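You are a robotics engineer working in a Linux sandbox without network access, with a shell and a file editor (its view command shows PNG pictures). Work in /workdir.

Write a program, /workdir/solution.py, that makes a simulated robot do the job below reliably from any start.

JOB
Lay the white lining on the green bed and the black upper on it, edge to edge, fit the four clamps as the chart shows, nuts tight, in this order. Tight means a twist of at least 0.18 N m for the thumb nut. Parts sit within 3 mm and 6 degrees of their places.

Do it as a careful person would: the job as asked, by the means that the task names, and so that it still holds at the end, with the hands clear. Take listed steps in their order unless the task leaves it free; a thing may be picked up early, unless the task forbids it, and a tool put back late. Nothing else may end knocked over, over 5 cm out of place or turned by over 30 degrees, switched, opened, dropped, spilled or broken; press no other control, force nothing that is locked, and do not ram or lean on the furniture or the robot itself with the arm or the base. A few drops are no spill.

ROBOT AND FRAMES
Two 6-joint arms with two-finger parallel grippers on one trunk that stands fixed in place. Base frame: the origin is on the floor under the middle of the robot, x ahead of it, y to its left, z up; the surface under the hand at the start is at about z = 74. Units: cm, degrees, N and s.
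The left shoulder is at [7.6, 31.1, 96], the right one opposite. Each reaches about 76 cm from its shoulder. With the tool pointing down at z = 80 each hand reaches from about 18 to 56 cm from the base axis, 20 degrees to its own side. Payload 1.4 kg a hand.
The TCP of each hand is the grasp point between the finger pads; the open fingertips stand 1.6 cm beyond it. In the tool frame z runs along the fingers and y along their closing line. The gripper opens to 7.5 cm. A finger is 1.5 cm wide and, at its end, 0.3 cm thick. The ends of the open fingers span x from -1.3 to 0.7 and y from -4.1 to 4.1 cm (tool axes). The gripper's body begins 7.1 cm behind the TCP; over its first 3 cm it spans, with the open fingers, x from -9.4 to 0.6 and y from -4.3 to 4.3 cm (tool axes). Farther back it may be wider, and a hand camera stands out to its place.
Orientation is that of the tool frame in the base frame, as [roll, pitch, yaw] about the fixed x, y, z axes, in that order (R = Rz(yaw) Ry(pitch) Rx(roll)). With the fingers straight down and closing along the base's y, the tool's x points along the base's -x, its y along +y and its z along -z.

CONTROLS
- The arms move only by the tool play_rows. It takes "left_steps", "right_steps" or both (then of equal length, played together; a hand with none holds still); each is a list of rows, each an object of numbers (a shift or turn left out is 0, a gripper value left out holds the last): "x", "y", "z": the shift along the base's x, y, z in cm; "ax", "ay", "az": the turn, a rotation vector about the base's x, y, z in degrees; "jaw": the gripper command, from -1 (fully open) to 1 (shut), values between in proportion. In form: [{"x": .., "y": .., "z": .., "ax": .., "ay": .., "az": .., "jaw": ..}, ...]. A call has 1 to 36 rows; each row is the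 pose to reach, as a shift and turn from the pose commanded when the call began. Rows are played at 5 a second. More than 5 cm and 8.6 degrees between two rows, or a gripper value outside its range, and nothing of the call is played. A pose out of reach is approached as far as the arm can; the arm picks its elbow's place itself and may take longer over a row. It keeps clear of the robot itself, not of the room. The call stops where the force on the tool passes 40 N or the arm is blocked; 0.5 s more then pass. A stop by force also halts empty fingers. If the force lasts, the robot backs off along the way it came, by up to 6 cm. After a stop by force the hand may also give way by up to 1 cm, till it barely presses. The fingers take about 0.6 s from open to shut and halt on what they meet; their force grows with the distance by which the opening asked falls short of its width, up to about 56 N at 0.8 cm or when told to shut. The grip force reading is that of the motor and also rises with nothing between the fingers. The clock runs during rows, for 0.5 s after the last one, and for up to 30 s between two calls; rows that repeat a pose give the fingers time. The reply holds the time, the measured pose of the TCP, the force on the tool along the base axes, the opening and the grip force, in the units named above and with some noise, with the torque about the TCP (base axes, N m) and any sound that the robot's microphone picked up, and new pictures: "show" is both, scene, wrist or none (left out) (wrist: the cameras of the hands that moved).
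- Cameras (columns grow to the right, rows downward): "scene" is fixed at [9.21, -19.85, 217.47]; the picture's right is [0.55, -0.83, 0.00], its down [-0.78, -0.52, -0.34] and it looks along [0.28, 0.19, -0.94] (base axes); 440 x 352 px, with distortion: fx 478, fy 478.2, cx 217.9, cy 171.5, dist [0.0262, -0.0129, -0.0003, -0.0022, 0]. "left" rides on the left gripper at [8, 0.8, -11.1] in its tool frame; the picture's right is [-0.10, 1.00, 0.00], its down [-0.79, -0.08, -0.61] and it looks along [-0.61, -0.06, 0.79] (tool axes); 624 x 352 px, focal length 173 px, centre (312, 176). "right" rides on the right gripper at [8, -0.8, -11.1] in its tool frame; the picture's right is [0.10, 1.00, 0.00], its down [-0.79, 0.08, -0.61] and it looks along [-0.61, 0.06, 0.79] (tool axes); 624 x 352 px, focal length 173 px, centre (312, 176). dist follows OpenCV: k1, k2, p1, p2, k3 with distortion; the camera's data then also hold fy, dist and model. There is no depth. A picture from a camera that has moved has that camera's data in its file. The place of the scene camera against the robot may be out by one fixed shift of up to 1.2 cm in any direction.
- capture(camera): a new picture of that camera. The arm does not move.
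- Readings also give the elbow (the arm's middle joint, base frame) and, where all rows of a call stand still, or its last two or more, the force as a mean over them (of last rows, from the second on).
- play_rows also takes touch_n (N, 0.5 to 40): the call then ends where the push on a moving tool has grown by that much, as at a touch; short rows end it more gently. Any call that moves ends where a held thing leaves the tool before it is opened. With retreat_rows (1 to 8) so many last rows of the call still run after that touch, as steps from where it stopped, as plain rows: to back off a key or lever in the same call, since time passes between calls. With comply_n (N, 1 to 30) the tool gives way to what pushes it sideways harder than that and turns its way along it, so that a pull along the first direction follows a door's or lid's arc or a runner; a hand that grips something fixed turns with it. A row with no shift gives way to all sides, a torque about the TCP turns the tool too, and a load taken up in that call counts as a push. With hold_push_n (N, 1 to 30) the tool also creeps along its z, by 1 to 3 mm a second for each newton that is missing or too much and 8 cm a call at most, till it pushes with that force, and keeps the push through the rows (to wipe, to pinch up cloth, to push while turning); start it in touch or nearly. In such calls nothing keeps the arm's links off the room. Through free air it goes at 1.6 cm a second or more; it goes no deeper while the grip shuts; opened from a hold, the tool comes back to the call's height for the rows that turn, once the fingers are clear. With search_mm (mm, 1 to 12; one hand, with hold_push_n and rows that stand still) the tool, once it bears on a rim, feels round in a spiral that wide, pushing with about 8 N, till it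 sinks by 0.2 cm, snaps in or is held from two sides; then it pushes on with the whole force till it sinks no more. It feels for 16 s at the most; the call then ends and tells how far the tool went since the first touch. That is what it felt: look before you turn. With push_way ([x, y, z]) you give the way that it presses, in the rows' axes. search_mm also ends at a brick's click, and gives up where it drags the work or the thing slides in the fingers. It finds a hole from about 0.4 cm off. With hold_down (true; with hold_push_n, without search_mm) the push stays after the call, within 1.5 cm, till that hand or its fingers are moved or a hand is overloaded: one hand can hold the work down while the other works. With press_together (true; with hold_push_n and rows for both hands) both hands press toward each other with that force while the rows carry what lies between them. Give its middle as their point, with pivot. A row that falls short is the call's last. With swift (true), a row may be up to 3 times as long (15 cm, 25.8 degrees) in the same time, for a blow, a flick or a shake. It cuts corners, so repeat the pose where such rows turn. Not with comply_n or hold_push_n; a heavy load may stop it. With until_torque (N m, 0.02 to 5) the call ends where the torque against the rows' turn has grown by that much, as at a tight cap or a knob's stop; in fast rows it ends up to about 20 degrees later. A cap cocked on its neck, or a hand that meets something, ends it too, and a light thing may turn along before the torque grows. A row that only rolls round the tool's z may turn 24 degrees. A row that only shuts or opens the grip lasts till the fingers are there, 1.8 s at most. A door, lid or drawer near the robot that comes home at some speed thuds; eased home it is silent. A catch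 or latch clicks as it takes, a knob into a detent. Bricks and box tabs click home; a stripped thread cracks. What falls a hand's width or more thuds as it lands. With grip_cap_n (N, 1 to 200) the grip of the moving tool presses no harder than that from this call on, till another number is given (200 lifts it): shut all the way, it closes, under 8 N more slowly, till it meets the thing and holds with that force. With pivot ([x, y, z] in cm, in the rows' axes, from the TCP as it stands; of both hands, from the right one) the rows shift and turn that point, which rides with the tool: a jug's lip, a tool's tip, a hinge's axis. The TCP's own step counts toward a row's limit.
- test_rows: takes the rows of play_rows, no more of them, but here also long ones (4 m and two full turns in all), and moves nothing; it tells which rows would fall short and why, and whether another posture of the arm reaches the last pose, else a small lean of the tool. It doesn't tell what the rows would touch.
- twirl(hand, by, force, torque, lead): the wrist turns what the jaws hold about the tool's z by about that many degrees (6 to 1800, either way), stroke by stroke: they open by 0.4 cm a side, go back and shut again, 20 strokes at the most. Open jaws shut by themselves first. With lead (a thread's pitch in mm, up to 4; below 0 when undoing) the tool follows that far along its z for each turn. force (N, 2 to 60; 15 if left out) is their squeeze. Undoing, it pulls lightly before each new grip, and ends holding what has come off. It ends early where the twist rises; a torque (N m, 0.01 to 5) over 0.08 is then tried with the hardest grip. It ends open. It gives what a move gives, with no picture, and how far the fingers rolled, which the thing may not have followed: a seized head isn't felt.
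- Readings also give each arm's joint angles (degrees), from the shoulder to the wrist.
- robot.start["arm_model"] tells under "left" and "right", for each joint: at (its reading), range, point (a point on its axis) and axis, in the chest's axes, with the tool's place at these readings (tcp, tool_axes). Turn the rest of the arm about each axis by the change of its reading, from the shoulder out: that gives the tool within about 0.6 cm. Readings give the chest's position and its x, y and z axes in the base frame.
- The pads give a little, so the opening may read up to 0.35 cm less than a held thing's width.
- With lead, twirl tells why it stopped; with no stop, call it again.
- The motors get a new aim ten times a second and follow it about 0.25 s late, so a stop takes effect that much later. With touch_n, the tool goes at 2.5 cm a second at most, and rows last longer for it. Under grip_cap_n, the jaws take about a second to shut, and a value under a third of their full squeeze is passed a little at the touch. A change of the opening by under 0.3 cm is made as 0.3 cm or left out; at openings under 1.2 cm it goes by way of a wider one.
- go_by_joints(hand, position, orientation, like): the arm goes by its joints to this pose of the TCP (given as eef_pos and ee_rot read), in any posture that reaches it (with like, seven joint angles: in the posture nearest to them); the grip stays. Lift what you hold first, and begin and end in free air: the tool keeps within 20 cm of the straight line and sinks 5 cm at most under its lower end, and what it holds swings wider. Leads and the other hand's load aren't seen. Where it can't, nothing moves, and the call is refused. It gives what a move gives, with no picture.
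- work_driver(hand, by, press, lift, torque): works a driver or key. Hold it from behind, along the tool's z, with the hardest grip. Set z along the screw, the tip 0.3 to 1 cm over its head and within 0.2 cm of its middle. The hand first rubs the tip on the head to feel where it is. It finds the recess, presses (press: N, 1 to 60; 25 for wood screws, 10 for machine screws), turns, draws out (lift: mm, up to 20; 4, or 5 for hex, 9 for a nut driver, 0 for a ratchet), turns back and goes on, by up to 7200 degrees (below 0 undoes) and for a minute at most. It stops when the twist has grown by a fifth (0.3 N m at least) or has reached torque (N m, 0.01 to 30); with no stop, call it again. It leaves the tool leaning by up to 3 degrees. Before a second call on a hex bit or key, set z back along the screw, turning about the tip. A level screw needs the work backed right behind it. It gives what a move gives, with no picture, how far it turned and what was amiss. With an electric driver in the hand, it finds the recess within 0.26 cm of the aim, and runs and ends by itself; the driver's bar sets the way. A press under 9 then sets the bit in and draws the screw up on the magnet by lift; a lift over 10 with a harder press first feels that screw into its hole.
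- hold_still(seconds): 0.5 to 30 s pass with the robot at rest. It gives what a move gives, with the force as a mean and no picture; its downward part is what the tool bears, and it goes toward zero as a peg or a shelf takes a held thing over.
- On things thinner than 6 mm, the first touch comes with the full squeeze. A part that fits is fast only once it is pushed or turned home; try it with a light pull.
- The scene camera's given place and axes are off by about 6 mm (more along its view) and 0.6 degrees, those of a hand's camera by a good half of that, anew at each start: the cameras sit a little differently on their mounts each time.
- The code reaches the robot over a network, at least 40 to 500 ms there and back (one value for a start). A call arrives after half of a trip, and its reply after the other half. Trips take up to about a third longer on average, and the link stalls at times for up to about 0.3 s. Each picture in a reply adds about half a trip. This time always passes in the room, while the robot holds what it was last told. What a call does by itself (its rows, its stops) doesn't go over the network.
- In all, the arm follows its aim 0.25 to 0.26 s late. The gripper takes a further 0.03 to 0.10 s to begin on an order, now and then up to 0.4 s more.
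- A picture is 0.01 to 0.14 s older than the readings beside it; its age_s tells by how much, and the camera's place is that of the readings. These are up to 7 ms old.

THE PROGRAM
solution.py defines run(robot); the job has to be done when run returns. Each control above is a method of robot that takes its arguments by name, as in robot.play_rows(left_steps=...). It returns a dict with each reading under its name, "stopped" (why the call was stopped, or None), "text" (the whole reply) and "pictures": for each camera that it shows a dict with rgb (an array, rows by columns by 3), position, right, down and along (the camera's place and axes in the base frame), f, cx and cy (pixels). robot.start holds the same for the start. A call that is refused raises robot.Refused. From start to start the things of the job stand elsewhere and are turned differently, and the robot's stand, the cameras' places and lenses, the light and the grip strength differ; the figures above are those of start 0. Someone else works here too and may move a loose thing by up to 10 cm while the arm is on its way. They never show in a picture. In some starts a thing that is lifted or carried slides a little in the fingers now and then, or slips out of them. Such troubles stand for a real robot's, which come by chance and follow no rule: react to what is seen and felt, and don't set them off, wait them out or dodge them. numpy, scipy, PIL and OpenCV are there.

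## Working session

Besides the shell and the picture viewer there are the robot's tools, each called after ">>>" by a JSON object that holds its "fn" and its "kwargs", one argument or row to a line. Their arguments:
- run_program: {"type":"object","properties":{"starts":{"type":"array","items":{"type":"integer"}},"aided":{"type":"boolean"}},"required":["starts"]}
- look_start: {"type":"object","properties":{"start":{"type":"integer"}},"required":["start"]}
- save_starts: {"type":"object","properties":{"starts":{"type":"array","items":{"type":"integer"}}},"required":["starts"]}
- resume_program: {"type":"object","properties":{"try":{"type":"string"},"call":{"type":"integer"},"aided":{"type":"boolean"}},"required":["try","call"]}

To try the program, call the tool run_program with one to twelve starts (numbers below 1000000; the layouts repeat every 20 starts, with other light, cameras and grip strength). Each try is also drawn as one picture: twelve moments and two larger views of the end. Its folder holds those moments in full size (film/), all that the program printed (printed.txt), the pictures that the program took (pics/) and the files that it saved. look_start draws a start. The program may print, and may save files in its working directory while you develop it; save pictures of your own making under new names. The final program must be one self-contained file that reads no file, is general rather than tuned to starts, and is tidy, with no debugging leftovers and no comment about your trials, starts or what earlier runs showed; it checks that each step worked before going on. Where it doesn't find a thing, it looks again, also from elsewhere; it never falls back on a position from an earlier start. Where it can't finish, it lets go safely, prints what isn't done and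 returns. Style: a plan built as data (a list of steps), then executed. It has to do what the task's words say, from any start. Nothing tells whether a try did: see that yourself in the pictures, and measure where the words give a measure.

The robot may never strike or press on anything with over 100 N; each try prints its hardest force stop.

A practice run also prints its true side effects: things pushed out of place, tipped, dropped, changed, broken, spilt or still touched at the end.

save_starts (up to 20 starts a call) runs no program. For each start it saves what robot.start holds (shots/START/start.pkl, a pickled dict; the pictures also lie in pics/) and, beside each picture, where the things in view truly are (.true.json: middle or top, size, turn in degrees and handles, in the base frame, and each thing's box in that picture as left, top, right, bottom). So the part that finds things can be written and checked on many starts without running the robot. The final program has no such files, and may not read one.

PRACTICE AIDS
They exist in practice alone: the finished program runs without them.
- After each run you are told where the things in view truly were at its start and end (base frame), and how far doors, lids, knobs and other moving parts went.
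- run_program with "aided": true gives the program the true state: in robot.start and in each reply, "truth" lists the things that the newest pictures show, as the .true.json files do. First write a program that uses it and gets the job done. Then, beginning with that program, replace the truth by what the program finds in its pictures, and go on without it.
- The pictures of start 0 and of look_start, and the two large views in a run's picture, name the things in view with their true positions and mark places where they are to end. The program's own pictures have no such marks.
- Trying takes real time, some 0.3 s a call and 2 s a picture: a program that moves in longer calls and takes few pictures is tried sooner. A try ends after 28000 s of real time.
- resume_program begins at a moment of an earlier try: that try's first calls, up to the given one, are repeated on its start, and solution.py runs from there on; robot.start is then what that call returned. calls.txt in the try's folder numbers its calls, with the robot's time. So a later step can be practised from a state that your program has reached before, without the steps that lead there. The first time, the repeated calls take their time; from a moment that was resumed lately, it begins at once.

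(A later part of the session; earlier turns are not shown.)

>>> {"fn": "run_program", "kwargs": {
  "starts": [0,1,2,3,4,5,6,9,10,13,16,19],
  "aided": true
}}

```text
start 0: the program ran to its end; ended at 198 s after 75 calls; force stops 0; side effects: none; picture: runs/059_start0/film.png
truly, at the start (base frame, cm): junior lining middle [40.2, 31.0, 74.1], its own corners [[48.5, 20.1, 74.1], [48.5, 41.9, 74.1], [30.4, 35.8, 74.1], [30.4, 26.2, 74.1]], 100% lying open; junior upper middle [40.2, -32.0, 74.2], its own corners [[48.5, -42.9, 74.2], [48.5, -21.1, 74.2], [30.4, -27.2, 74.2], [30.4, -36.8, 74.2]], 100% lying open; finger clamp middle [55.5, 37.9, 74.8], turned -83.0 degrees; finger clamp middle [68.3, 33.4, 74.8], turned -142.0 degrees; finger clamp middle [62.4, 7.2, 74.8], turned 144.0 degrees; finger clamp middle [54.7, 21.6, 74.8], turned -54.0 degrees; thumb nut middle [55.5, -23.7, 74.7], turned -59.0 degrees; thumb nut middle [59.7, -44.7, 74.7], turned -146.0 degrees; thumb nut middle [64.9, -9.4, 74.7], turned -104.0 degrees; thumb nut middle [52.1, -35.3, 74.7], turned 144.0 degrees
truly, at the end (base frame, cm): junior lining middle [40.2, 31.0, 74.1], its own corners [[48.5, 20.1, 74.1], [48.5, 41.9, 74.1], [30.4, 35.8, 74.1], [30.4, 26.2, 74.1]], 100% lying open; junior upper middle [44.9, -35.2, 74.4], its own corners [[50.7, -47.8, 74.2], [55.0, -25.9, 74.2], [36.4, -29.0, 74.2], [34.6, -37.6, 74.2]], 100% lying open; finger clamp middle [55.5, 37.9, 74.8], turned -83.0 degrees; finger clamp middle [68.3, 33.4, 74.8], turned -142.0 degrees; finger clamp middle [62.4, 7.2, 74.8], turned 144.0 degrees; finger clamp middle [54.7, 21.6, 74.8], turned -54.0 degrees; thumb nut middle [55.5, -23.7, 74.7], turned -59.0 degrees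; thumb nut middle [59.7, -44.7, 74.7], turned -146.0 degrees; thumb nut middle [64.9, -9.4, 74.7], turned -104.0 degrees; thumb nut middle [52.1, -35.3, 74.7], turned 144.0 degrees; left insole middle [39.4, -53.6, 75.2], turned -90.0 degrees; insole rest middle [39.3, -53.7, 74.5], turned -90.0 degrees; side pad middle [54.5, -53.5, 74.4], turned -90.0 degrees; left midsole middle [39.4, -63.4, 74.7], turned -90.0 degrees; ball pad middle [54.5, -59.0, 74.4], turned -90.0 degrees; shank middle [60.7, -59.0, 75.2], turned 0.0 degrees

start 1: the program ran to its end; ended at 232 s after 78 calls; force stops 0; side effects: none; picture: runs/059_start1/film.png
truly, at the start (base frame, cm): junior lining middle [30.2, 31.0, 74.1], its own corners [[38.5, 20.1, 74.1], [38.5, 41.9, 74.1], [20.4, 35.8, 74.1], [20.4, 26.2, 74.1]], 100% lying open; junior upper middle [30.2, -32.0, 74.2], its own corners [[38.5, -42.9, 74.2], [38.5, -21.1, 74.2], [20.4, -27.2, 74.2], [20.4, -36.8, 74.2]], 100% lying open; finger clamp middle [63.4, 26.4, 74.8], turned -21.0 degrees; finger clamp middle [52.5, 20.3, 74.8], turned 63.0 degrees; finger clamp middle [51.6, 8.0, 74.8], turned -14.0 degrees; finger clamp middle [45.0, 29.9, 74.8], turned -57.0 degrees; thumb nut middle [41.8, -21.5, 74.7], turned 72.0 degrees; thumb nut middle [51.4, -5.9, 74.7], turned -49.0 degrees; thumb nut middle [43.7, -37.9, 74.7], turned 90.0 degrees; thumb nut middle [54.7, -39.3, 74.7], turned -81.0 degrees; left insole middle [29.3, -53.7, 75.2], turned -90.0 degrees; left midsole middle [29.3, -63.5, 74.7], turned -90.0 degrees; side pad middle [44.5, -53.5, 74.4], turned -90.0 degrees; ball pad middle [44.5, -59.0, 74.4], turned -90.0 degrees; heel cushion middle [44.5, -65.0, 74.4], turned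 -90.0 degrees; shank middle [50.7, -59.0, 75.2], turned 0.0 degrees
truly, at the end (base frame, cm): junior lining middle [30.2, 31.0, 74.1], its own corners [[38.5, 20.1, 74.1], [38.5, 41.9, 74.1], [20.4, 35.8, 74.1], [20.4, 26.2, 74.1]], 100% lying open; junior upper middle [39.1, -29.6, 74.7], its own corners [[50.7, -35.9, 74.7], [43.3, -17.5, 76.2], [28.7, -28.6, 74.2], [31.9, -37.3, 74.2]], 100% lying open; finger clamp middle [63.4, 26.4, 74.8], turned -21.0 degrees; finger clamp middle [52.5, 20.3, 74.8], turned 63.0 degrees; finger clamp middle [51.6, 8.0, 74.8], turned -14.0 degrees; finger clamp middle [45.0, 29.9, 74.8], turned -57.0 degrees; thumb nut middle [41.8, -21.5, 74.7], turned 72.0 degrees; thumb nut middle [51.4, -5.9, 74.7], turned -49.0 degrees; thumb nut middle [43.7, -37.9, 74.7], turned 90.0 degrees; thumb nut middle [54.7, -39.3, 74.7], turned -81.0 degrees; left insole middle [29.3, -53.7, 75.2], turned -90.0 degrees; side pad middle [44.5, -53.5, 74.4], turned -90.0 degrees; ball pad middle [44.5, -59.0, 74.4], turned -90.0 degrees; left midsole middle [29.3, -63.5, 74.7], turned -90.0 degrees; shank middle [50.7, -59.0, 75.2], turned 0.0 degrees; shank rest middle [50.7, -59.0, 74.5], turned -90.0 degrees

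start 2: the program ran to its end; ended at 200 s after 75 calls; force stops 0; side effects: none; picture: runs/059_start2/film.png
truly, at the start (base frame, cm): junior lining middle [40.2, 21.0, 74.1], its own corners [[48.5, 10.1, 74.1], [48.5, 31.9, 74.1], [30.4, 25.8, 74.1], [30.4, 16.2, 74.1]], 100% lying open; junior upper middle [40.2, -42.0, 74.2], its own corners [[48.5, -52.9, 74.2], [48.5, -31.1, 74.2], [30.4, -37.2, 74.2], [30.4, -46.8, 74.2]], 100% lying open; finger clamp middle [59.7, -0.6, 74.8], turned -104.0 degrees; finger clamp middle [53.9, 18.8, 74.8], turned 162.0 degrees; finger clamp middle [74.8, 23.6, 74.8], turned 68.0 degrees; finger clamp middle [58.4, 11.9, 74.8], turned 11.0 degrees; thumb nut middle [69.1, -46.5, 74.7], turned 69.0 degrees; thumb nut middle [55.6, -29.5, 74.7], turned -82.0 degrees; thumb nut middle [54.4, -52.5, 74.7], turned 59.0 degrees; thumb nut middle [59.7, -22.3, 74.7], turned -123.0 degrees
truly, at the end (base frame, cm): junior lining middle [40.2, 21.0, 74.1], its own corners [[48.5, 10.1, 74.1], [48.5, 31.9, 74.1], [30.4, 25.8, 74.1], [30.4, 16.2, 74.1]], 100% lying open; junior upper middle [45.2, -47.8, 74.3], its own corners [[49.5, -60.8, 74.2], [56.4, -39.8, 74.2], [37.6, -40.5, 74.2], [34.5, -49.0, 74.2]], 100% lying open; finger clamp middle [59.7, -0.6, 74.8], turned -104.0 degrees; finger clamp middle [53.9, 18.8, 74.8], turned 162.0 degrees; finger clamp middle [74.8, 23.6, 74.8], turned 68.0 degrees; finger clamp middle [58.4, 11.9, 74.8], turned 11.0 degrees; thumb nut middle [69.1, -46.5, 74.7], turned 69.0 degrees; thumb nut middle [55.6, -29.5, 74.7], turned -82.0 degrees; thumb nut middle [54.4, -52.5, 74.7], turned 59.0 degrees; thumb nut middle [59.7, -22.3, 74.7], turned -123.0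 degrees; left insole middle [39.3, -63.7, 75.2], turned -90.0 degrees; side pad middle [54.5, -63.5, 74.4], turned -90.0 degrees; ball pad middle [54.5, -69.0, 74.4], turned -90.0 degrees; left midsole middle [39.3, -73.5, 74.7], turned -90.0 degrees; shank middle [60.7, -69.0, 75.2], turned 0.0 degrees; shank rest middle [60.7, -69.0, 74.5], turned -90.0 degrees

start 3: the program ran to its end; ended at 207 s after 72 calls; force stops 0; side effects: none; picture: runs/059_start3/film.png
truly, at the start (base frame, cm): junior lining middle [40.2, 31.0, 74.1], its own corners [[48.5, 20.1, 74.1], [48.5, 41.9, 74.1], [30.4, 35.8, 74.1], [30.4, 26.2, 74.1]], 100% lying open; junior upper middle [40.2, -32.0, 74.2], its own corners [[48.5, -42.9, 74.2], [48.5, -21.1, 74.2], [30.4, -27.2, 74.2], [30.4, -36.8, 74.2]], 100% lying open; finger clamp middle [58.0, 8.2, 74.8], turned 61.0 degrees; finger clamp middle [52.8, 32.3, 74.8], turned 101.0 degrees; finger clamp middle [76.4, 34.3, 74.8], turned -61.0 degrees; finger clamp middle [62.8, 34.7, 74.8], turned -92.0 degrees; thumb nut middle [38.6, -46.8, 74.7], turned -60.0 degrees; thumb nut middle [58.1, -18.2, 74.7], turned -63.0 degrees; thumb nut middle [59.8, -31.9, 74.7], turned -108.0 degrees; thumb nut middle [54.5, -37.0, 74.7], turned 166.0 degrees; left insole middle [39.3, -53.7, 75.2], turned -90.0 degrees; side pad middle [54.5, -53.5, 74.4], turned -90.0 degrees
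truly, at the end (base frame, cm): junior lining middle [40.2, 31.0, 74.1], its own corners [[48.5, 20.1, 74.1], [48.5, 41.9, 74.1], [30.4, 35.8, 74.1], [30.4, 26.2, 74.1]], 100% lying open; junior upper middle [44.3, -35.5, 74.3], its own corners [[51.9, -46.8, 74.2], [53.3, -25.4, 74.2], [35.1, -30.3, 74.2], [34.4, -39.4, 74.3]], 100% lying open; finger clamp middle [58.0, 8.2, 74.8], turned 61.0 degrees; finger clamp middle [52.8, 32.3, 74.8], turned 101.0 degrees; finger clamp middle [76.4, 34.3, 74.8], turned -61.0 degrees; finger clamp middle [62.8, 34.7, 74.8], turned -92.0 degrees; thumb nut middle [38.6, -46.8, 74.7], turned -60.0 degrees; thumb nut middle [58.1, -18.2, 74.7], turned -63.0 degrees; thumb nut middle [59.8, -31.9, 74.7], turned -108.0 degrees; thumb nut middle [54.5, -37.0, 74.7], turned 166.0 degrees; left insole middle [39.3, -53.7, 75.2], turned -90.0 degrees; insole rest middle [39.3, -53.7, 74.5], turned -90.0 degrees; side pad middle [54.5, -53.5, 74.4], turned -90.0 degrees; left midsole middle [39.3, -63.5, 74.7], turned -90.0 degrees; ball pad middle [54.5, -59.0, 74.4], turned -90.0 degrees; shank middle [60.7, -59.0, 75.2], turned 0.0 degrees

start 4: the program ran to its end; ended at 230 s after 59 calls; force stops 0; side effects: none; picture: runs/059_start4/film.png
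truly, at the start (base frame, cm): junior lining middle [30.2, 21.0, 74.1], its own corners [[38.5, 10.1, 74.1], [38.5, 31.9, 74.1], [20.4, 25.8, 74.1], [20.4, 16.2, 74.1]], 100% lying open; junior upper middle [30.2, -42.0, 74.2], its own corners [[38.5, -52.9, 74.2], [38.5, -31.1, 74.2], [20.4, -37.2, 74.2], [20.4, -46.8, 74.2]], 100% lying open; finger clamp middle [50.9, 13.8, 74.8], turned -56.0 degrees; finger clamp middle [46.2, 6.6, 74.8], turned -24.0 degrees; finger clamp middle [49.3, -0.3, 74.8], turned 155.0 degrees; finger clamp middle [52.3, 25.5, 74.8], turned -8.0 degrees; thumb nut middle [53.3, -43.4, 74.7], turned -58.0 degrees; thumb nut middle [42.9, -50.1, 74.7], turned 81.0 degrees; thumb nut middle [45.1, -32.4, 74.7], turned -63.0 degrees; thumb nut middle [44.7, -44.1, 74.7], turned 134.0 degrees; chart middle [65.0, -13.7, 87.3], turned -91.0 degrees
truly, at the end (base frame, cm): junior lining middle [30.2, 21.0, 74.1], its own corners [[38.5, 10.1, 74.1], [38.5, 31.9, 74.1], [20.4, 25.8, 74.1], [20.4, 16.2, 74.1]], 100% lying open; junior upper middle [47.4, -39.8, 75.0], its own corners [[44.2, -52.7, 75.6], [35.4, -33.3, 74.3], [54.2, -31.9, 75.2], [58.0, -40.2, 74.4]], 100% lying open; finger clamp middle [50.9, 13.8, 74.8], turned -56.0 degrees; finger clamp middle [46.2, 6.6, 74.8], turned -24.0 degrees; finger clamp middle [49.3, -0.3, 74.8], turned 155.0 degrees; finger clamp middle [52.3, 25.5, 74.8], turned -8.0 degrees; thumb nut middle [42.9, -50.1, 74.7], turned 81.0 degrees; thumb nut middle [45.1, -32.4, 74.7], turned -63.0 degrees; chart middle [64.5, -11.3, 87.3], turned -94.0 degrees

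start 5: the program ran to its end; ended at 198 s after 58 calls; force stops 0; side effects: junior upper is still touched; picture: runs/059_start5/film.png
truly, at the start (base frame, cm): junior lining middle [30.2, 31.0, 74.1], its own corners [[38.5, 20.1, 74.1], [38.5, 41.9, 74.1], [20.4, 35.8, 74.1], [20.4, 26.2, 74.1]], 100% lying open; junior upper middle [30.2, -32.0, 74.2], its own corners [[38.5, -42.9, 74.2], [38.5, -21.1, 74.2], [20.4, -27.2, 74.2], [20.4, -36.8, 74.2]], 100% lying open; finger clamp middle [47.4, 28.2, 74.8], turned -158.0 degrees; finger clamp middle [60.1, 33.9, 74.8], turned -39.0 degrees; finger clamp middle [50.2, 11.6, 74.8], turned 162.0 degrees; finger clamp middle [51.6, 35.3, 74.8], turned -139.0 degrees; thumb nut middle [46.7, -6.4, 74.7], turned 44.0 degrees; thumb nut middle [50.3, -41.6, 74.7], turned -121.0 degrees; thumb nut middle [48.7, -30.0, 74.7], turned -43.0 degrees; thumb nut middle [50.4, -24.4, 74.7], turned 163.0 degrees; chart middle [66.7, -1.3, 87.3], turned -86.0 degrees
truly, at the end (base frame, cm): junior lining middle [30.2, 31.0, 74.1], its own corners [[38.5, 20.1, 74.1], [38.5, 41.9, 74.1], [20.4, 35.8, 74.1], [20.4, 26.2, 74.1]], 100% lying open; junior upper middle [52.0, -30.0, 74.6], its own corners [[46.5, -42.0, 74.2], [41.3, -22.2, 74.2], [59.9, -23.4, 76.0], [62.4, -31.9, 74.2]], 100% lying open; finger clamp middle [47.4, 28.2, 74.8], turned -158.0 degrees; finger clamp middle [60.1, 33.9, 74.8], turned -39.0 degrees; finger clamp middle [50.2, 11.6, 74.8], turned 162.0 degrees; finger clamp middle [51.6, 35.3, 74.8], turned -139.0 degrees; thumb nut middle [46.7, -6.4, 74.7], turned 44.0 degrees; thumb nut middle [50.3, -41.6, 74.7], turned -121.0 degrees; thumb nut middle [48.8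, -29.9, 74.7], turned -41.0 degrees; side pad middle [44.5, -53.5, 74.4], turned -90.0 degrees; chart middle [66.7, -1.3, 87.3], turned -86.0 degrees; shank middle [50.7, -59.0, 75.2], turned 0.0 degrees; shank rest middle [50.7, -59.0, 74.5], turned -90.0 degrees; ball pad middle [44.5, -59.0, 74.4], turned -90.0 degrees; left insole middle [29.3, -53.7, 75.2], turned -90.0 degrees; heel cushion middle [44.5, -65.0, 74.4], turned -90.0 degrees

start 6: the program ran to its end; ended at 205 s after 78 calls; force stops 0; side effects: none; picture: runs/059_start6/film.png
truly, at the start (base frame, cm): junior lining middle [35.2, 31.0, 74.1], its own corners [[43.5, 20.1, 74.1], [43.5, 41.9, 74.1], [25.4, 35.8, 74.1], [25.4, 26.2, 74.1]], 100% lying open; junior upper middle [35.2, -32.0, 74.2], its own corners [[43.5, -42.9, 74.2], [43.5, -21.1, 74.2], [25.4, -27.2, 74.2], [25.4, -36.8, 74.2]], 100% lying open; finger clamp middle [54.3, 26.6, 74.8], turned 153.0 degrees; finger clamp middle [56.5, 4.0, 74.8], turned 73.0 degrees; finger clamp middle [48.0, 29.6, 74.8], turned -98.0 degrees; finger clamp middle [58.1, 13.3, 74.8], turned 94.0 degrees; thumb nut middle [62.1, -36.5, 74.7], turned -95.0 degrees; thumb nut middle [54.3, -10.9, 74.7], turned -20.0 degrees; thumb nut middle [58.5, -28.2, 74.7], turned 129.0 degrees; thumb nut middle [53.5, -28.3, 74.7], turned -175.0 degrees; left insole middle [34.4, -53.6, 75.2], turned -90.0 degrees; insole rest middle [34.3, -53.7, 74.5], turned -90.0 degrees; left midsole middle [34.4, -63.4, 74.7], turned -90.0 degrees; side pad middle [49.5, -53.5, 74.4], turned -90.0 degrees; ball pad middle [49.5, -59.0, 74.4], turned -90.0 degrees; left outsole middle [34.4, -73.9, 74.5], turned -90.0 degrees
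truly, at the end (base frame, cm): junior lining middle [35.2, 31.0, 74.1], its own corners [[43.5, 20.1, 74.1], [43.5, 41.9, 74.1], [25.4, 35.8, 74.1], [25.4, 26.2, 74.1]], 100% lying open; junior upper middle [46.3, -32.1, 74.5], its own corners [[53.9, -43.5, 74.2], [54.8, -21.4, 74.7], [36.8, -27.4, 74.2], [36.7, -36.1, 74.2]], 100% lying open; finger clamp middle [54.3, 26.6, 74.8], turned 153.0 degrees; finger clamp middle [56.5, 4.0, 74.8], turned 73.0 degrees; finger clamp middle [48.0, 29.6, 74.8], turned -98.0 degrees; finger clamp middle [58.1, 13.3, 74.8], turned 94.0 degrees; thumb nut middle [62.1, -36.5, 74.7], turned -95.0 degrees; thumb nut middle [54.3, -10.9, 74.7], turned -20.0 degrees; thumb nut middle [58.5, -28.2, 74.7], turned 129.0 degrees; thumb nut middle [53.5, -28.3, 74.7], turned -175.0 degrees; left insole middle [34.4, -53.6, 75.2], turned -90.0 degrees; side pad middle [49.5, -53.5, 74.4], turned -90.0 degrees; ball pad middle [49.5, -59.0, 74.4], turned -90.0 degrees; shank middle [55.7, -59.0, 75.2], turned 0.0 degrees; shank rest middle [55.7, -59.0, 74.5], turned -90.0 degrees; left midsole middle [34.4, -63.4, 74.7], turned -90.0 degrees

start 9: the program ran to its end; ended at 207 s after 75 calls; force stops 0; side effects: none; picture: runs/059_start9/film.png
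truly, at the start (base frame, cm): junior lining middle [35.2, 31.0, 74.1], its own corners [[43.5, 20.1, 74.1], [43.5, 41.9, 74.1], [25.4, 35.8, 74.1], [25.4, 26.2, 74.1]], 100% lying open; junior upper middle [35.2, -32.0, 74.2], its own corners [[43.5, -42.9, 74.2], [43.5, -21.1, 74.2], [25.4, -27.2, 74.2], [25.4, -36.8, 74.2]], 100% lying open; finger clamp middle [73.6, 35.1, 74.8], turned -17.0 degrees; finger clamp middle [52.3, 24.3, 74.8], turned 68.0 degrees; finger clamp middle [62.3, 30.8, 74.8], turned -13.0 degrees; finger clamp middle [55.2, -0.3, 74.8], turned 108.0 degrees; thumb nut middle [46.5, -19.7, 74.7], turned -112.0 degrees; thumb nut middle [54.7, -12.5, 74.7], turned -142.0 degrees; thumb nut middle [63.7, -32.8, 74.7], turned 15.0 degrees; thumb nut middle [55.8, -18.6, 74.7], turned 140.0 degrees; left insole middle [34.4, -53.6, 75.2], turned -90.0 degrees; left midsole middle [34.4, -63.4, 74.7], turned -90.0 degrees; side pad middle [49.5, -53.5, 74.4], turned -90.0 degrees; ball pad middle [49.5, -59.0, 74.4], turned -90.0 degrees; left outsole middle [34.4, -73.9, 74.5], turned -90.0 degrees; heel cushion middle [49.5, -65.0, 74.4], turned -90.0 degrees
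truly, at the end (base frame, cm): junior lining middle [35.2, 31.0, 74.1], its own corners [[43.5, 20.1, 74.1], [43.5, 41.9, 74.1], [25.4, 35.8, 74.1], [25.4, 26.2, 74.1]], 100% lying open; junior upper middle [47.8, -36.1, 74.2], its own corners [[55.3, -47.6, 74.2], [56.6, -25.6, 74.2], [38.4, -31.0, 74.2], [37.8, -40.0, 74.3]], 100% lying open; finger clamp middle [73.6, 35.1, 74.8], turned -17.0 degrees; finger clamp middle [52.3, 24.3, 74.8], turned 68.0 degrees; finger clamp middle [62.3, 30.8, 74.8], turned -13.0 degrees; finger clamp middle [55.2, -0.3, 74.8], turned 108.0 degrees; thumb nut middle [46.5, -19.7, 74.7], turned -112.0 degrees; thumb nut middle [54.7, -12.5, 74.7], turned -142.0 degrees; thumb nut middle [63.7, -32.8, 74.7], turned 15.0 degrees; thumb nut middle [55.8, -18.6, 74.7], turned 140.0 degrees; left insole middle [34.4, -53.6, 75.2], turned -90.0 degrees; insole rest middle [34.3, -53.7, 74.5], turned -90.0 degrees; side pad middle [49.5, -53.5, 74.4], turned -90.0 degrees; ball pad middle [49.5, -59.0, 74.4], turned -90.0 degrees; shank middle [55.7, -59.0, 75.2], turned 0.0 degrees; shank rest middle [55.7, -59.0, 74.5], turned -90.0 degrees

start 10: the program ran to its end; ended at 219 s after 75 calls; force stops 0; side effects: none; picture: runs/059_start10/film.png
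truly, at the start (base frame, cm): junior lining middle [30.2, 36.0, 74.1], its own corners [[38.5, 25.1, 74.1], [38.5, 46.9, 74.1], [20.4, 40.8, 74.1], [20.4, 31.2, 74.1]], 100% lying open; junior upper middle [30.2, -27.0, 74.2], its own corners [[38.5, -37.9, 74.2], [38.5, -16.1, 74.2], [20.4, -22.2, 74.2], [20.4, -31.8, 74.2]], 100% lying open; finger clamp middle [46.5, 26.7, 74.8], turned -66.0 degrees; finger clamp middle [43.0, 36.8, 74.8], turned 57.0 degrees; finger clamp middle [49.2, 15.7, 74.8], turned -101.0 degrees; finger clamp middle [52.1, 42.3, 74.8], turned -160.0 degrees; thumb nut middle [49.4, 1.7, 74.7], turned 31.0 degrees; thumb nut middle [52.0, -27.0, 74.7], turned -54.0 degrees; thumb nut middle [57.1, -22.0, 74.7], turned -66.0 degrees; thumb nut middle [49.0, -45.3, 74.7], turned 131.0 degrees; chart middle [63.6, 4.6, 87.3], turned -93.0 degrees
truly, at the end (base frame, cm): junior lining middle [30.2, 36.0, 74.1], its own corners [[38.5, 25.1, 74.1], [38.5, 46.9, 74.1], [20.4, 40.8, 74.1], [20.4, 31.2, 74.1]], 100% lying open; junior upper middle [39.9, -28.8, 74.3], its own corners [[47.9, -40.0, 74.2], [48.3, -17.9, 74.2], [30.4, -24.1, 74.2], [30.1, -33.1, 74.2]], 100% lying open; finger clamp middle [46.5, 26.7, 74.8], turned -66.0 degrees; finger clamp middle [43.0, 36.8, 74.8], turned 57.0 degrees; finger clamp middle [49.2, 15.7, 74.8], turned -101.0 degrees; finger clamp middle [52.1, 42.3, 74.8], turned -160.0 degrees; thumb nut middle [49.4, 1.7, 74.7], turned 31.0 degrees; thumb nut middle [52.0, -27.0, 74.7], turned -54.0 degrees; thumb nut middle [57.1, -22.0, 74.7], turned -66.0 degrees; thumb nut middle [49.0, -45.3, 74.7], turned 131.0 degrees; left insole middle [29.4, -48.7, 75.2], turned -90.0 degrees; side pad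 middle [44.5, -48.5, 74.4], turned -90.0 degrees; ball pad middle [44.5, -54.0, 74.4], turned -90.0 degrees; shank middle [50.7, -54.0, 75.2], turned 0.0 degrees; left midsole middle [29.4, -58.5, 74.7], turned -90.0 degrees; shank rest middle [50.7, -54.0, 74.5], turned -90.0 degrees

start 13: the program ran to its end; ended at 204 s after 75 calls; force stops 0; side effects: none; picture: runs/059_start13/film.png
truly, at the start (base frame, cm): junior lining middle [35.2, 31.0, 74.1], its own corners [[43.5, 20.1, 74.1], [43.5, 41.9, 74.1], [25.4, 35.8, 74.1], [25.4, 26.2, 74.1]], 100% lying open; junior upper middle [35.2, -32.0, 74.2], its own corners [[43.5, -42.9, 74.2], [43.5, -21.1, 74.2], [25.4, -27.2, 74.2], [25.4, -36.8, 74.2]], 100% lying open; finger clamp middle [61.6, 16.7, 74.8], turned -113.0 degrees; finger clamp middle [51.9, 17.1, 74.8], turned -1.0 degrees; finger clamp middle [49.8, 39.9, 74.8], turned -165.0 degrees; finger clamp middle [68.2, 36.2, 74.8], turned -120.0 degrees; thumb nut middle [54.5, -29.5, 74.7], turned -25.0 degrees; thumb nut middle [54.3, -3.7, 74.7], turned 148.0 degrees; thumb nut middle [55.3, -11.4, 74.7], turned 120.0 degrees; thumb nut middle [45.9, -21.2, 74.7], turned -119.0 degrees; chart middle [71.9, -9.6, 87.3], turned -92.0 degrees
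truly, at the end (base frame, cm): junior lining middle [35.2, 31.0, 74.1], its own corners [[43.5, 20.1, 74.1], [43.5, 41.9, 74.1], [25.4, 35.8, 74.1], [25.4, 26.2, 74.1]], 100% lying open; junior upper middle [45.1, -35.4, 74.4], its own corners [[52.5, -47.0, 74.2], [54.1, -25.1, 75.7], [35.9, -30.0, 74.2], [35.1, -39.1, 74.2]], 100% lying open; finger clamp middle [61.6, 16.7, 74.8], turned -113.0 degrees; finger clamp middle [51.9, 17.1, 74.8], turned -1.0 degrees; finger clamp middle [49.8, 39.9, 74.8], turned -165.0 degrees; finger clamp middle [68.2, 36.2, 74.8], turned -120.0 degrees; thumb nut middle [54.5, -29.5, 74.7], turned -25.0 degrees; thumb nut middle [55.3, -11.4, 74.7], turned 120.0 degrees; thumb nut middle [45.9, -21.2, 74.7], turned -119.0 degrees; left insole middle [34.3, -53.7, 75.2], turned -90.0 degrees; side pad middle [49.5, -53.5, 74.4], turned -90.0 degrees; ball pad middle [49.5, -59.0, 74.4], turned -90.0 degrees; shank middle [55.7, -59.0, 75.2], turned 0.0 degrees; shank rest middle [55.7, -59.0, 74.5], turned -90.0 degrees; heel cushion middle [49.5, -65.0, 74.4], turned -90.0 degrees; chart middle [71.9, -9.6, 87.3], turned -92.0 degrees

start 16: the program ran to its end; ended at 156 s after 54 calls; force stops 0; side effects: none; picture: runs/059_start16/film.png
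truly, at the start (base frame, cm): junior lining middle [30.2, 31.0, 74.1], its own corners [[38.5, 20.1, 74.1], [38.5, 41.9, 74.1], [20.4, 35.8, 74.1], [20.4, 26.2, 74.1]], 100% lying open; junior upper middle [30.2, -32.0, 74.2], its own corners [[38.5, -42.9, 74.2], [38.5, -21.1, 74.2], [20.4, -27.2, 74.2], [20.4, -36.8, 74.2]], 100% lying open; finger clamp middle [48.4, 28.9, 74.8], turned 131.0 degrees; finger clamp middle [49.8, 9.7, 74.8], turned -138.0 degrees; finger clamp middle [48.7, 18.0, 74.8], turned -113.0 degrees; finger clamp middle [49.1, 1.9, 74.8], turned -69.0 degrees; thumb nut middle [48.3, -11.3, 74.7], turned -161.0 degrees; thumb nut middle [40.5, -44.2, 74.7], turned -164.0 degrees; thumb nut middle [53.3, -28.1, 74.7], turned 154.0 degrees; thumb nut middle [47.3, -22.4, 74.7], turned -108.0 degrees; left insole middle [29.4, -53.7, 75.2], turned -90.0 degrees; insole rest middle [29.3, -53.7, 74.5], turned -90.0 degrees; left midsole middle [29.4, -63.5, 74.7], turned -90.0 degrees; side pad middle [44.5, -53.5, 74.4], turned -90.0 degrees; ball pad middle [44.5, -59.0, 74.4], turned -90.0 degrees; heel cushion middle [44.5, -65.0, 74.4], turned -90.0 degrees
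truly, at the end (base frame, cm): junior lining middle [30.2, 31.0, 74.1], its own corners [[38.5, 20.1, 74.1], [38.5, 41.9, 74.1], [20.4, 35.8, 74.1], [20.4, 26.2, 74.1]], 100% lying open; junior upper middle [56.7, -31.2, 74.6], its own corners [[62.8, -42.4, 74.2], [44.7, -36.2, 74.2], [54.9, -21.1, 74.4], [64.0, -23.5, 74.2]], 100% lying open; finger clamp middle [48.4, 28.9, 74.8], turned 131.0 degrees; finger clamp middle [49.8, 9.7, 74.8], turned -138.0 degrees; finger clamp middle [48.7, 18.0, 74.8], turned -113.0 degrees; finger clamp middle [49.1, 1.9, 74.8], turned -69.0 degrees; thumb nut middle [48.3, -11.3, 74.7], turned -161.0 degrees; thumb nut middle [40.5, -44.2, 74.7], turned -164.0 degrees; thumb nut middle [47.3, -22.4, 74.7], turned -108.0 degrees; chart middle [66.1, 9.6, 87.3], turned -86.0 degrees; left insole middle [29.4, -53.7, 75.2], turned -90.0 degrees; insole rest middle [29.3, -53.7, 74.5], turned -90.0 degrees; side pad middle [44.5, -53.5, 74.4], turned -90.0 degrees

start 19: the program ran to its end; ended at 239 s after 81 calls; force stops 0; side effects: junior upper is still touched; picture: runs/059_start19/film.png
truly, at the start (base frame, cm): junior lining middle [30.2, 36.0, 74.1], its own corners [[38.5, 25.1, 74.1], [38.5, 46.9, 74.1], [20.4, 40.8, 74.1], [20.4, 31.2, 74.1]], 100% lying open; junior upper middle [30.2, -27.0, 74.2], its own corners [[38.5, -37.9, 74.2], [38.5, -16.1, 74.2], [20.4, -22.2, 74.2], [20.4, -31.8, 74.2]], 100% lying open; finger clamp middle [43.6, 27.4, 74.8], turned -140.0 degrees; finger clamp middle [66.9, 32.5, 74.8], turned 85.0 degrees; finger clamp middle [53.2, 32.0, 74.8], turned 73.0 degrees; finger clamp middle [49.8, 16.8, 74.8], turned -129.0 degrees; thumb nut middle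 [53.4, -37.0, 74.7], turned -170.0 degrees; thumb nut middle [50.0, -4.0, 74.7], turned -149.0 degrees; thumb nut middle [43.2, -23.2, 74.7], turned 151.0 degrees; thumb nut middle [49.3, -18.6, 74.7], turned -90.0 degrees; left insole middle [29.3, -48.7, 75.2], turned -90.0 degrees; chart middle [66.0, 1.7, 87.3], turned -85.0 degrees; insole rest middle [29.3, -48.7, 74.5], turned -90.0 degrees; side pad middle [44.5, -48.5, 74.4], turned -90.0 degrees
truly, at the end (base frame, cm): junior lining middle [30.2, 36.0, 74.1], its own corners [[38.5, 25.1, 74.1], [38.5, 46.9, 74.1], [20.4, 40.8, 74.1], [20.4, 31.2, 74.1]], 100% lying open; junior upper middle [41.5, -26.6, 78.1], its own corners [[50.3, -35.0, 74.2], [45.6, -14.8, 74.5], [36.2, -23.2, 80.1], [35.3, -30.7, 78.9]], 83% lying open; finger clamp middle [43.6, 27.4, 74.8], turned -140.0 degrees; finger clamp middle [66.9, 32.5, 74.8], turned 85.0 degrees; finger clamp middle [53.2, 32.0, 74.8], turned 73.0 degrees; finger clamp middle [49.8, 16.8, 74.8], turned -129.0 degrees; thumb nut middle [53.4, -37.0, 74.7], turned -170.0 degrees; thumb nut middle [50.0, -4.0, 74.7], turned -149.0 degrees; thumb nut middle [43.2, -23.2, 74.7], turned 151.0 degrees; thumb nut middle [49.3, -18.6, 74.7], turned -90.0 degrees; left insole middle [29.3, -48.7, 75.2], turned -90.0 degrees; side pad middle [44.5, -48.5, 74.4], turned -90.0 degrees; ball pad middle [44.5, -54.0, 74.4], turned -90.0 degrees; shank middle [50.7, -54.0, 75.2], turned 0.0 degrees; shank rest middle [50.7, -54.0, 74.5], turned -90.0 degrees; left midsole middle [29.3, -58.5, 74.7], turned -90.0 degrees
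```

```bash
cd /workdir; for d in runs/059_*; do grep "^T \|Error" $d/out.txt | awk -v s=${d#*start} '{print $2, "s"s"."NR, substr($0,5)}'; done | sort -s -n -k1,1 | sed 's/[][,]//g; s/  */ /g; s/\b0\././g; s/top0 //; s/ n [0-9]*$//'
```

```text
0 s0.3 -6 4 9 0 75.0 r 27 at -6.02 -.02 .21 yaw 89.7 tilt -.1 -.5 gap .36 24 | heel -.67 -.3 yaw 1.0 toe .81 -.32 | LAID .96 1.62 yaw 3.3 splay -2.0 gap .36
0 s10.2 -6 4 9 0 74.7 r 17 at -6.14 .12 .14 yaw 89.8 tilt -.1 -.3 gap .38 24 | heel -1.25 -.22 yaw .2 toe .24 -.04 | LAID .58 .66 yaw 3.3 splay .5 gap .35
0 s13.6 -6 4 9 0 75.1 r 30 at -6.01 .09 .1 yaw 90.4 tilt -.1 -.2 gap .37 23 | heel -.76 -.03 yaw .8 toe .66 -.02 | LAID 1.07 .34 yaw -1.1 splay -.7 gap .37
0 s16.5 trouble the right arm can't reach 59. -25. 83.
0 s19.1 -6 4 9 0 74.3 r 17 at -6.2 -.13 .02 yaw 89.6 tilt -.1 -.1 gap .38 21 | heel -1.15 -.45 yaw -.3 toe .05 -.2 | LAID 1.05 -.35 yaw -2.4 splay .5 gap .35
0 s2.1 -6 4 9 0 74.3 r 30 at -5.85 .06 .14 yaw 90.1 tilt -.1 -.2 gap .98 20 | heel -.5 .05 yaw 2.6 toe .75 -.45 | LAID .6 -.3 yaw -1.1 splay .2 gap .00
0 s3.4 -6 4 9 0 75.2 r 31 at -6.05 .02 .1 yaw 89.8 tilt -.3 . gap .37 21 | heel -.67 -.11 yaw .5 toe .81 .01 | LAID .43 .73 yaw 2.8 splay .2 gap .36
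0 s4.5 trouble the right arm can't reach 55. -39. 80.
0 s5.1 trouble the right arm can't reach 23. -32. 79.
0 s6.5 -6 4 9 0 75.2 r 29 at -5.87 -.01 .2 yaw 90.2 tilt . -.5 gap .39 23 | heel -.55 -.25 yaw .2 toe .91 -.06 | LAID .57 1.31 yaw 4.1 splay .4 gap .36
0 s9.3 -6 4 9 0 75.0 r 29 at -6.06 .19 .08 yaw 89.7 tilt -.1 .1 gap .38 23 | heel -.58 -.19 yaw .3 toe .87 -.02 | LAID .76 1.32 yaw 4.6 splay .5 gap .38
1 s1.5 -6 5 6 0 75.7 r 26 at -5.81 .08 .23 yaw -89.8 tilt -. .2 gap .90 21 | heel -1.17 -.22 yaw -.4 toe .68 .29 | LAID 1.03 -2.09 yaw -6.8 splay -1.1 gap .39
1 s10.4 -6 5 6 0 75.0 r 20 at -6.05 -.05 .2 yaw 89.6 tilt .2 . gap .38 21 | heel -.85 -.2 yaw .4 toe .57 -.23 | LAID 1. .59 yaw 1.8 splay .6 gap .38
1 s13.2 -6 5 6 0 74.6 r 22 at -6. -.47 .12 yaw 89.8 tilt -.1 -.3 gap .41 21 | heel -.77 -.11 yaw 1.2 toe .53 -.4 | LAID 1.35 -.75 yaw -1.4 splay .3 gap .37
1 s16.2 trouble the right arm can't reach 58. -26. 82.
1 s19.4 -6 5 6 0 76.2 r 23 at -5.93 .26 .36 yaw 90.3 tilt .1 . gap .93 20 | heel -.35 .28 yaw 2.1 toe 1.27 -.15 | LAID 1.33 .38 yaw -1.3 splay -.7 gap .41
1 s4.2 trouble the right arm can't reach 56. -39. 80.
1 s6.1 -6 5 6 0 74.3 r 21 at -6.01 -.13 .2 yaw 89.9 tilt .2 -. gap .39 17 | heel -1.1 -.85 yaw -2.6 toe .45 .1 | LAID 1. -.15 yaw -.5 splay .7 gap .39
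1 s9.1 -6 5 6 0 74.3 r 23 at -6.08 -.15 .15 yaw 89.3 tilt .1 .1 gap .67 18 | heel -.9 -1.15 yaw -3.2 toe .6 -.15 | LAID .8 -1.55 yaw -6.3 splay .1 gap .38
2 s0.5 -6 5 9 0 75.1 r 27 at -6.02 -.1 .29 yaw 89.8 tilt -.1 -.3 gap .43 19 | heel -2.44 -4.88 yaw -19.8 toe .89 .26 | LAID -.8 -4.08 yaw -19.3 splay -.9 gap .41
2 s10.6 -6 5 9 0 75.4 r 25 at -6.08 -.18 .26 yaw 89.5 tilt .2 -.3 gap .41 16 | heel -1.12 .62 yaw 4.4 toe .65 -.41 | LAID .73 1.25 yaw 6.3 splay .9 gap .38
2 s13.1 -6 5 9 0 74.3 r 22 at -5.87 -.01 .08 yaw 89.8 tilt -. .2 gap 1.29 16 | heel -1.3 -1.05 yaw -2.1 toe .5 -.2 FAIL
2 s16.1 trouble the right arm can't reach 28. -32. 79.
2 s2.3 -6 5 9 0 74.9 r 31 at -6.03 -.35 .17 yaw 89.6 tilt .3 -.1 gap .39 34 | heel -2.19 -5.23 yaw -20.3 toe 1.18 -.06 | LAID -1.14 -4.49 yaw -22.7 splay -.4 gap .39
2 s3.5 -6 5 9 0 75.8 r 33 at -5.71 -.23 .13 yaw 90.0 tilt .5 -.3 gap 1.07 20 | heel -.67 -1.35 yaw -3.8 toe 1.25 -.44 FAIL
2 s4.3 trouble the right arm can't reach 56. -40. 80.
2 s5.6 trouble the right arm can't reach 55. -31. 79.
2 s6.6 -6 5 9 0 75.1 r 30 at -5.79 -.06 .2 yaw 89.9 tilt .4 -.5 gap .36 38 | heel -2.13 -3.4 yaw -12.8 toe .72 .2 | LAID .04 -3.24 yaw -15.8 splay -1.6 gap .39
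2 s9.6 -6 5 9 0 74.9 r 33 at -6.05 -.14 .05 yaw 89.8 tilt .1 -.1 gap .38 23 | heel -.65 -.21 yaw 1.1 toe .89 -.27 | LAID .73 .62 yaw 4.2 splay .7 gap .38
3 s0.2 -6 4 7 -14 74.8 r 26 at -6.01 -.7 .42 yaw 89.6 tilt .3 -15.2 gap .38 23 | heel -1.02 -.15 yaw 3.3 toe .6 -.86 | LAID 1.07 1.86 yaw 8.2 splay -1.6 gap .36
3 s1.4 -6 4 7 -14 76.1 r 24 at -5.69 -.74 .65 yaw 89.8 tilt .4 -16.6 gap .39 22 | heel -1.2 .03 yaw 7.0 toe 1.08 -1.33 | LAID .32 3.59 yaw 20.6 splay -.9 gap .36
3 s16.6 trouble the upper is out of reach
3 s2.6 -6 4 7 -14 75.5 r 36 at -5.83 -.49 .45 yaw 90.1 tilt .4 -14.5 gap .39 23 | heel -.69 .53 yaw 5.3 toe 1.15 -.59 | LAID .83 1.78 yaw 8.7 splay -.7 gap .36
3 s3.2 -6 4 7 -14 75.0 r 30 at -5.9 -.42 .37 yaw 89.8 tilt .5 -14.7 gap .37 22 | heel -.72 -.39 yaw 2.3 toe .73 -.76 | LAID 1.22 .93 yaw 4.6 splay -.6 gap .36
3 s4.1 trouble the right arm can't reach 26. -43. 79.
3 s5.2 trouble the right arm can't reach 51. -31. 84.
3 s9.2 -6 4 7 -14 74.8 r 27 at -5.71 -.59 .43 yaw 90.0 tilt .6 -15.3 gap .40 23 | heel -.62 -.65 yaw 2.4 toe .85 -1.14 | LAID .89 -.65 yaw -.5 splay .5 gap .38
4 s0.6 -6 5 7 -14 75.3 r 29 at -5.84 -.58 .57 yaw 89.8 tilt .6 -15. gap .38 24 | heel -.5 -.02 yaw 3.6 toe 1.12 -.83 | LAID .98 -.91 yaw -1.2 splay 1.1 gap .36
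4 s1.1 -6 5 7 -14 74.3 r 20 at -5.88 -.66 .44 yaw 89.8 tilt .5 -15.1 gap .87 19 | heel -1.15 -.7 yaw 3.4 toe .95 -1.1 | LAID -.15 2.85 yaw 16.0 splay -.3 gap .39
4 s13.3 -6 5 7 -14 74.9 r 26 at -5.76 -.6 .46 yaw 89.6 tilt .5 -15.6 gap .37 23 | heel -.53 -.88 yaw 1.7 toe 1.05 -1.09 | LAID 1.44 -.36 yaw 2.4 splay .6 gap .37
4 s16.3 trouble the right arm can't reach 58. -26. 84.
4 s19.3 -6 5 7 -14 75.1 r 19 at -6.17 -.64 .36 yaw 89.6 tilt .2 -14.9 gap .41 20 | heel -1.13 -.7 yaw .9 toe .39 -.82 | LAID 1.88 -.87 yaw -1.6 splay .7 gap .38
4 s4.6 trouble the upper is out of reach
4 s5.5 trouble the right arm can't reach 51. -30. 84.
4 s6.4 -6 5 7 -14 75.2 r 27 at -5.71 -.72 .5 yaw 89.9 tilt .8 -15.5 gap .42 18 | heel -.74 -.45 yaw 2.8 toe 1. -1.01 | LAID 1.07 .54 yaw 6.1 splay .5 gap .39
5 s0.1 -5.2 5.5 7 0 74.3 r 27 at -5.36 -.05 .13 yaw 90.0 tilt -.4 -.1 gap 1.15 19 | heel -1.4 .15 yaw 1.6 toe 1.1 .35 FAIL
5 s1.2 -5.2 5.5 7 0 75.0 r 23 at -5.08 -.06 .25 yaw 90.5 tilt .1 -.3 gap 1.29 17 | heel -1.31 -.72 yaw 1.3 toe 1.43 -.38 FAIL
5 s10.3 -5.2 5.5 7 0 75.0 r 20 at -5.29 -.06 .17 yaw 90.1 tilt .2 .3 gap 1.28 16 | heel -1.42 -.18 yaw 2.0 toe 1.3 -.21 FAIL
5 s13.5 -5.2 5.5 7 0 75.1 r 31 at -5.18 .21 .11 yaw 90.3 tilt . .2 gap 1.29 16 | heel -1.34 -.5 yaw .3 toe 1.32 -.05 FAIL
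5 s19.6 -5.2 5.5 7 0 76.1 r 28 at -4.96 -.18 .33 yaw 89.8 tilt .2 -.3 gap .49 29 | heel -.59 .66 yaw 4.1 toe 2.38 .19 | LAID .73 1.02 yaw 3.5 splay -2.0 gap .46
5 s2.2 -5.2 5.5 7 0 74.5 r 31 at -5.11 .19 .21 yaw 90.2 tilt -.1 -.1 gap 1.23 16 | heel -1.06 -.42 yaw .8 toe 1.22 .12 FAIL
5 s3.3 -5.2 5.5 7 0 75.1 r 32 at -5.06 .04 .09 yaw 89.9 tilt . -.2 gap 1.31 15 | heel -1.33 -.33 yaw .3 toe 1.41 -.02 FAIL
5 s5.3 -5.2 5.5 7 0 75.7 r 48 at -5.02 -.08 .15 yaw 89.5 tilt . -.5 gap 1.36 16 | heel -1.74 .06 yaw 2.1 toe .27 .61 FAIL
5 s6.2 -5.2 5.5 7 0 74.9 r 25 at -5.17 .1 .2 yaw 89.9 tilt -. -.1 gap 1.30 15 | heel -1.29 -.16 yaw 1.0 toe 1.14 . FAIL
5 s9.4 -5.2 5.5 7 0 75.0 r 33 at -5.42 -.07 .08 yaw 89.8 tilt -. .3 gap 1.28 17 | heel -1.1 .03 yaw 2.0 toe 1.42 -.14 FAIL
6 s1.6 -5.2 4 8 0 76.1 r 28 at -5.09 -.08 .28 yaw 90.0 tilt . .1 gap .39 24 | heel -.22 -.78 yaw 1.6 toe 1.53 -.32 | LAID 1.34 -1.33 yaw -2.4 splay -2.5 gap .36
6 s10.5 -5.2 4 8 0 75.1 r 24 at -5.21 .08 .24 yaw 90.5 tilt -.2 -.1 gap .41 18 | heel -.92 -.51 yaw -.4 toe .86 -.44 | LAID .51 -1.7 yaw -6.5 splay -1.3 gap .38
6 s13.4 -5.2 4 8 0 74.9 r 30 at -5.04 .01 .1 yaw 89.9 tilt .1 .3 gap .37 20 | heel -.97 .12 yaw 2.2 toe .58 -.34 | LAID .14 -.87 yaw -3.2 splay .5 gap .37
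6 s16.4 trouble the right arm can't reach 58. -26. 83.
6 s19.2 -5.2 4 8 0 74.8 r 20 at -4.74 . .08 yaw 89.7 tilt .1 . gap .38 22 | heel -1.08 -.14 yaw .9 toe .62 -. | LAID .09 .38 yaw 2.1 splay .7 gap .38
6 s2.5 -5.2 4 8 0 75.1 r 35 at -5.17 -.17 .19 yaw 89.6 tilt -.1 .2 gap .39 24 | heel -.86 -.71 yaw -1.5 toe 1.54 .13 | LAID .08 -.75 yaw -2.9 splay .7 gap .39
6 s3.1 -5.2 4 8 0 74.3 r 29 at -5.15 .03 .08 yaw 90.1 tilt -.3 -. gap .37 22 | heel -1.1 .15 yaw 2.1 toe .55 -.15 | LAID .05 .15 yaw 1.3 splay .3 gap .36
6 s4.4 trouble the right arm can't reach 55. -39. 80.
6 s6.3 -5.2 4 8 0 75.0 r 26 at -5.11 .09 .2 yaw 90.1 tilt .2 -.2 gap .39 24 | heel -1.15 .21 yaw 2.9 toe 1.59 .11 | LAID -.52 .63 yaw 4.4 splay 1.6 gap .39
7 s0.4 -5.2 6.5 7 -14 75.0 r 27 at -5.05 -.67 .58 yaw 90.0 tilt .8 -14.9 gap 1.13 19 | heel -1.7 -.57 yaw 2.7 toe 1.86 -.45 FAIL
7 s1.3 -5.2 6.5 7 -14 75.2 r 23 at -4.97 -.65 .63 yaw 89.8 tilt .3 -15.5 gap .53 18 | heel -2.58 -4.12 yaw -11.4 toe 2.18 -.5 | LAID .56 -.59 yaw .5 splay -.8 gap .42
7 s10.1 -5.2 6.5 7 -14 74.3 r 18 at -5.02 -.64 .44 yaw 90.0 tilt .4 -15.4 gap 1.25 16 | heel -2.05 -.6 yaw 5.0 toe 1.4 -.95 FAIL
7 s19.5 -5.2 6.5 7 -14 76.2 r 25 at -4.98 -.37 .6 yaw 89.9 tilt .4 -14.8 gap .90 18 | heel -.68 .06 yaw 3.8 toe 1.77 -.6 | LAID .9 .22 yaw 3.8 splay -1.4 gap .87
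7 s2.4 -5.2 6.5 7 -14 75.1 r 34 at -4.98 -.66 .48 yaw 89.6 tilt .7 -14.9 gap 1.29 15 | heel -1.23 -.56 yaw 2.3 toe 1.5 -.8 FAIL
7 s3.6 -5.2 6.5 7 -14 75.2 r 34 at -4.89 -.79 .42 yaw 90.2 tilt .4 -15.5 gap 1.10 19 | heel -.77 -.51 yaw 3.0 toe 1.45 -.87 FAIL
7 s5.4 trouble the right arm can't reach 51. -30. 84.
7 s9.5 -5.2 6.5 7 -14 75.0 r 34 at -5.04 -.77 .4 yaw 89.9 tilt .7 -15.5 gap 1.30 16 | heel -1.28 -.58 yaw 3.2 toe 1.54 -.79 FAIL
```

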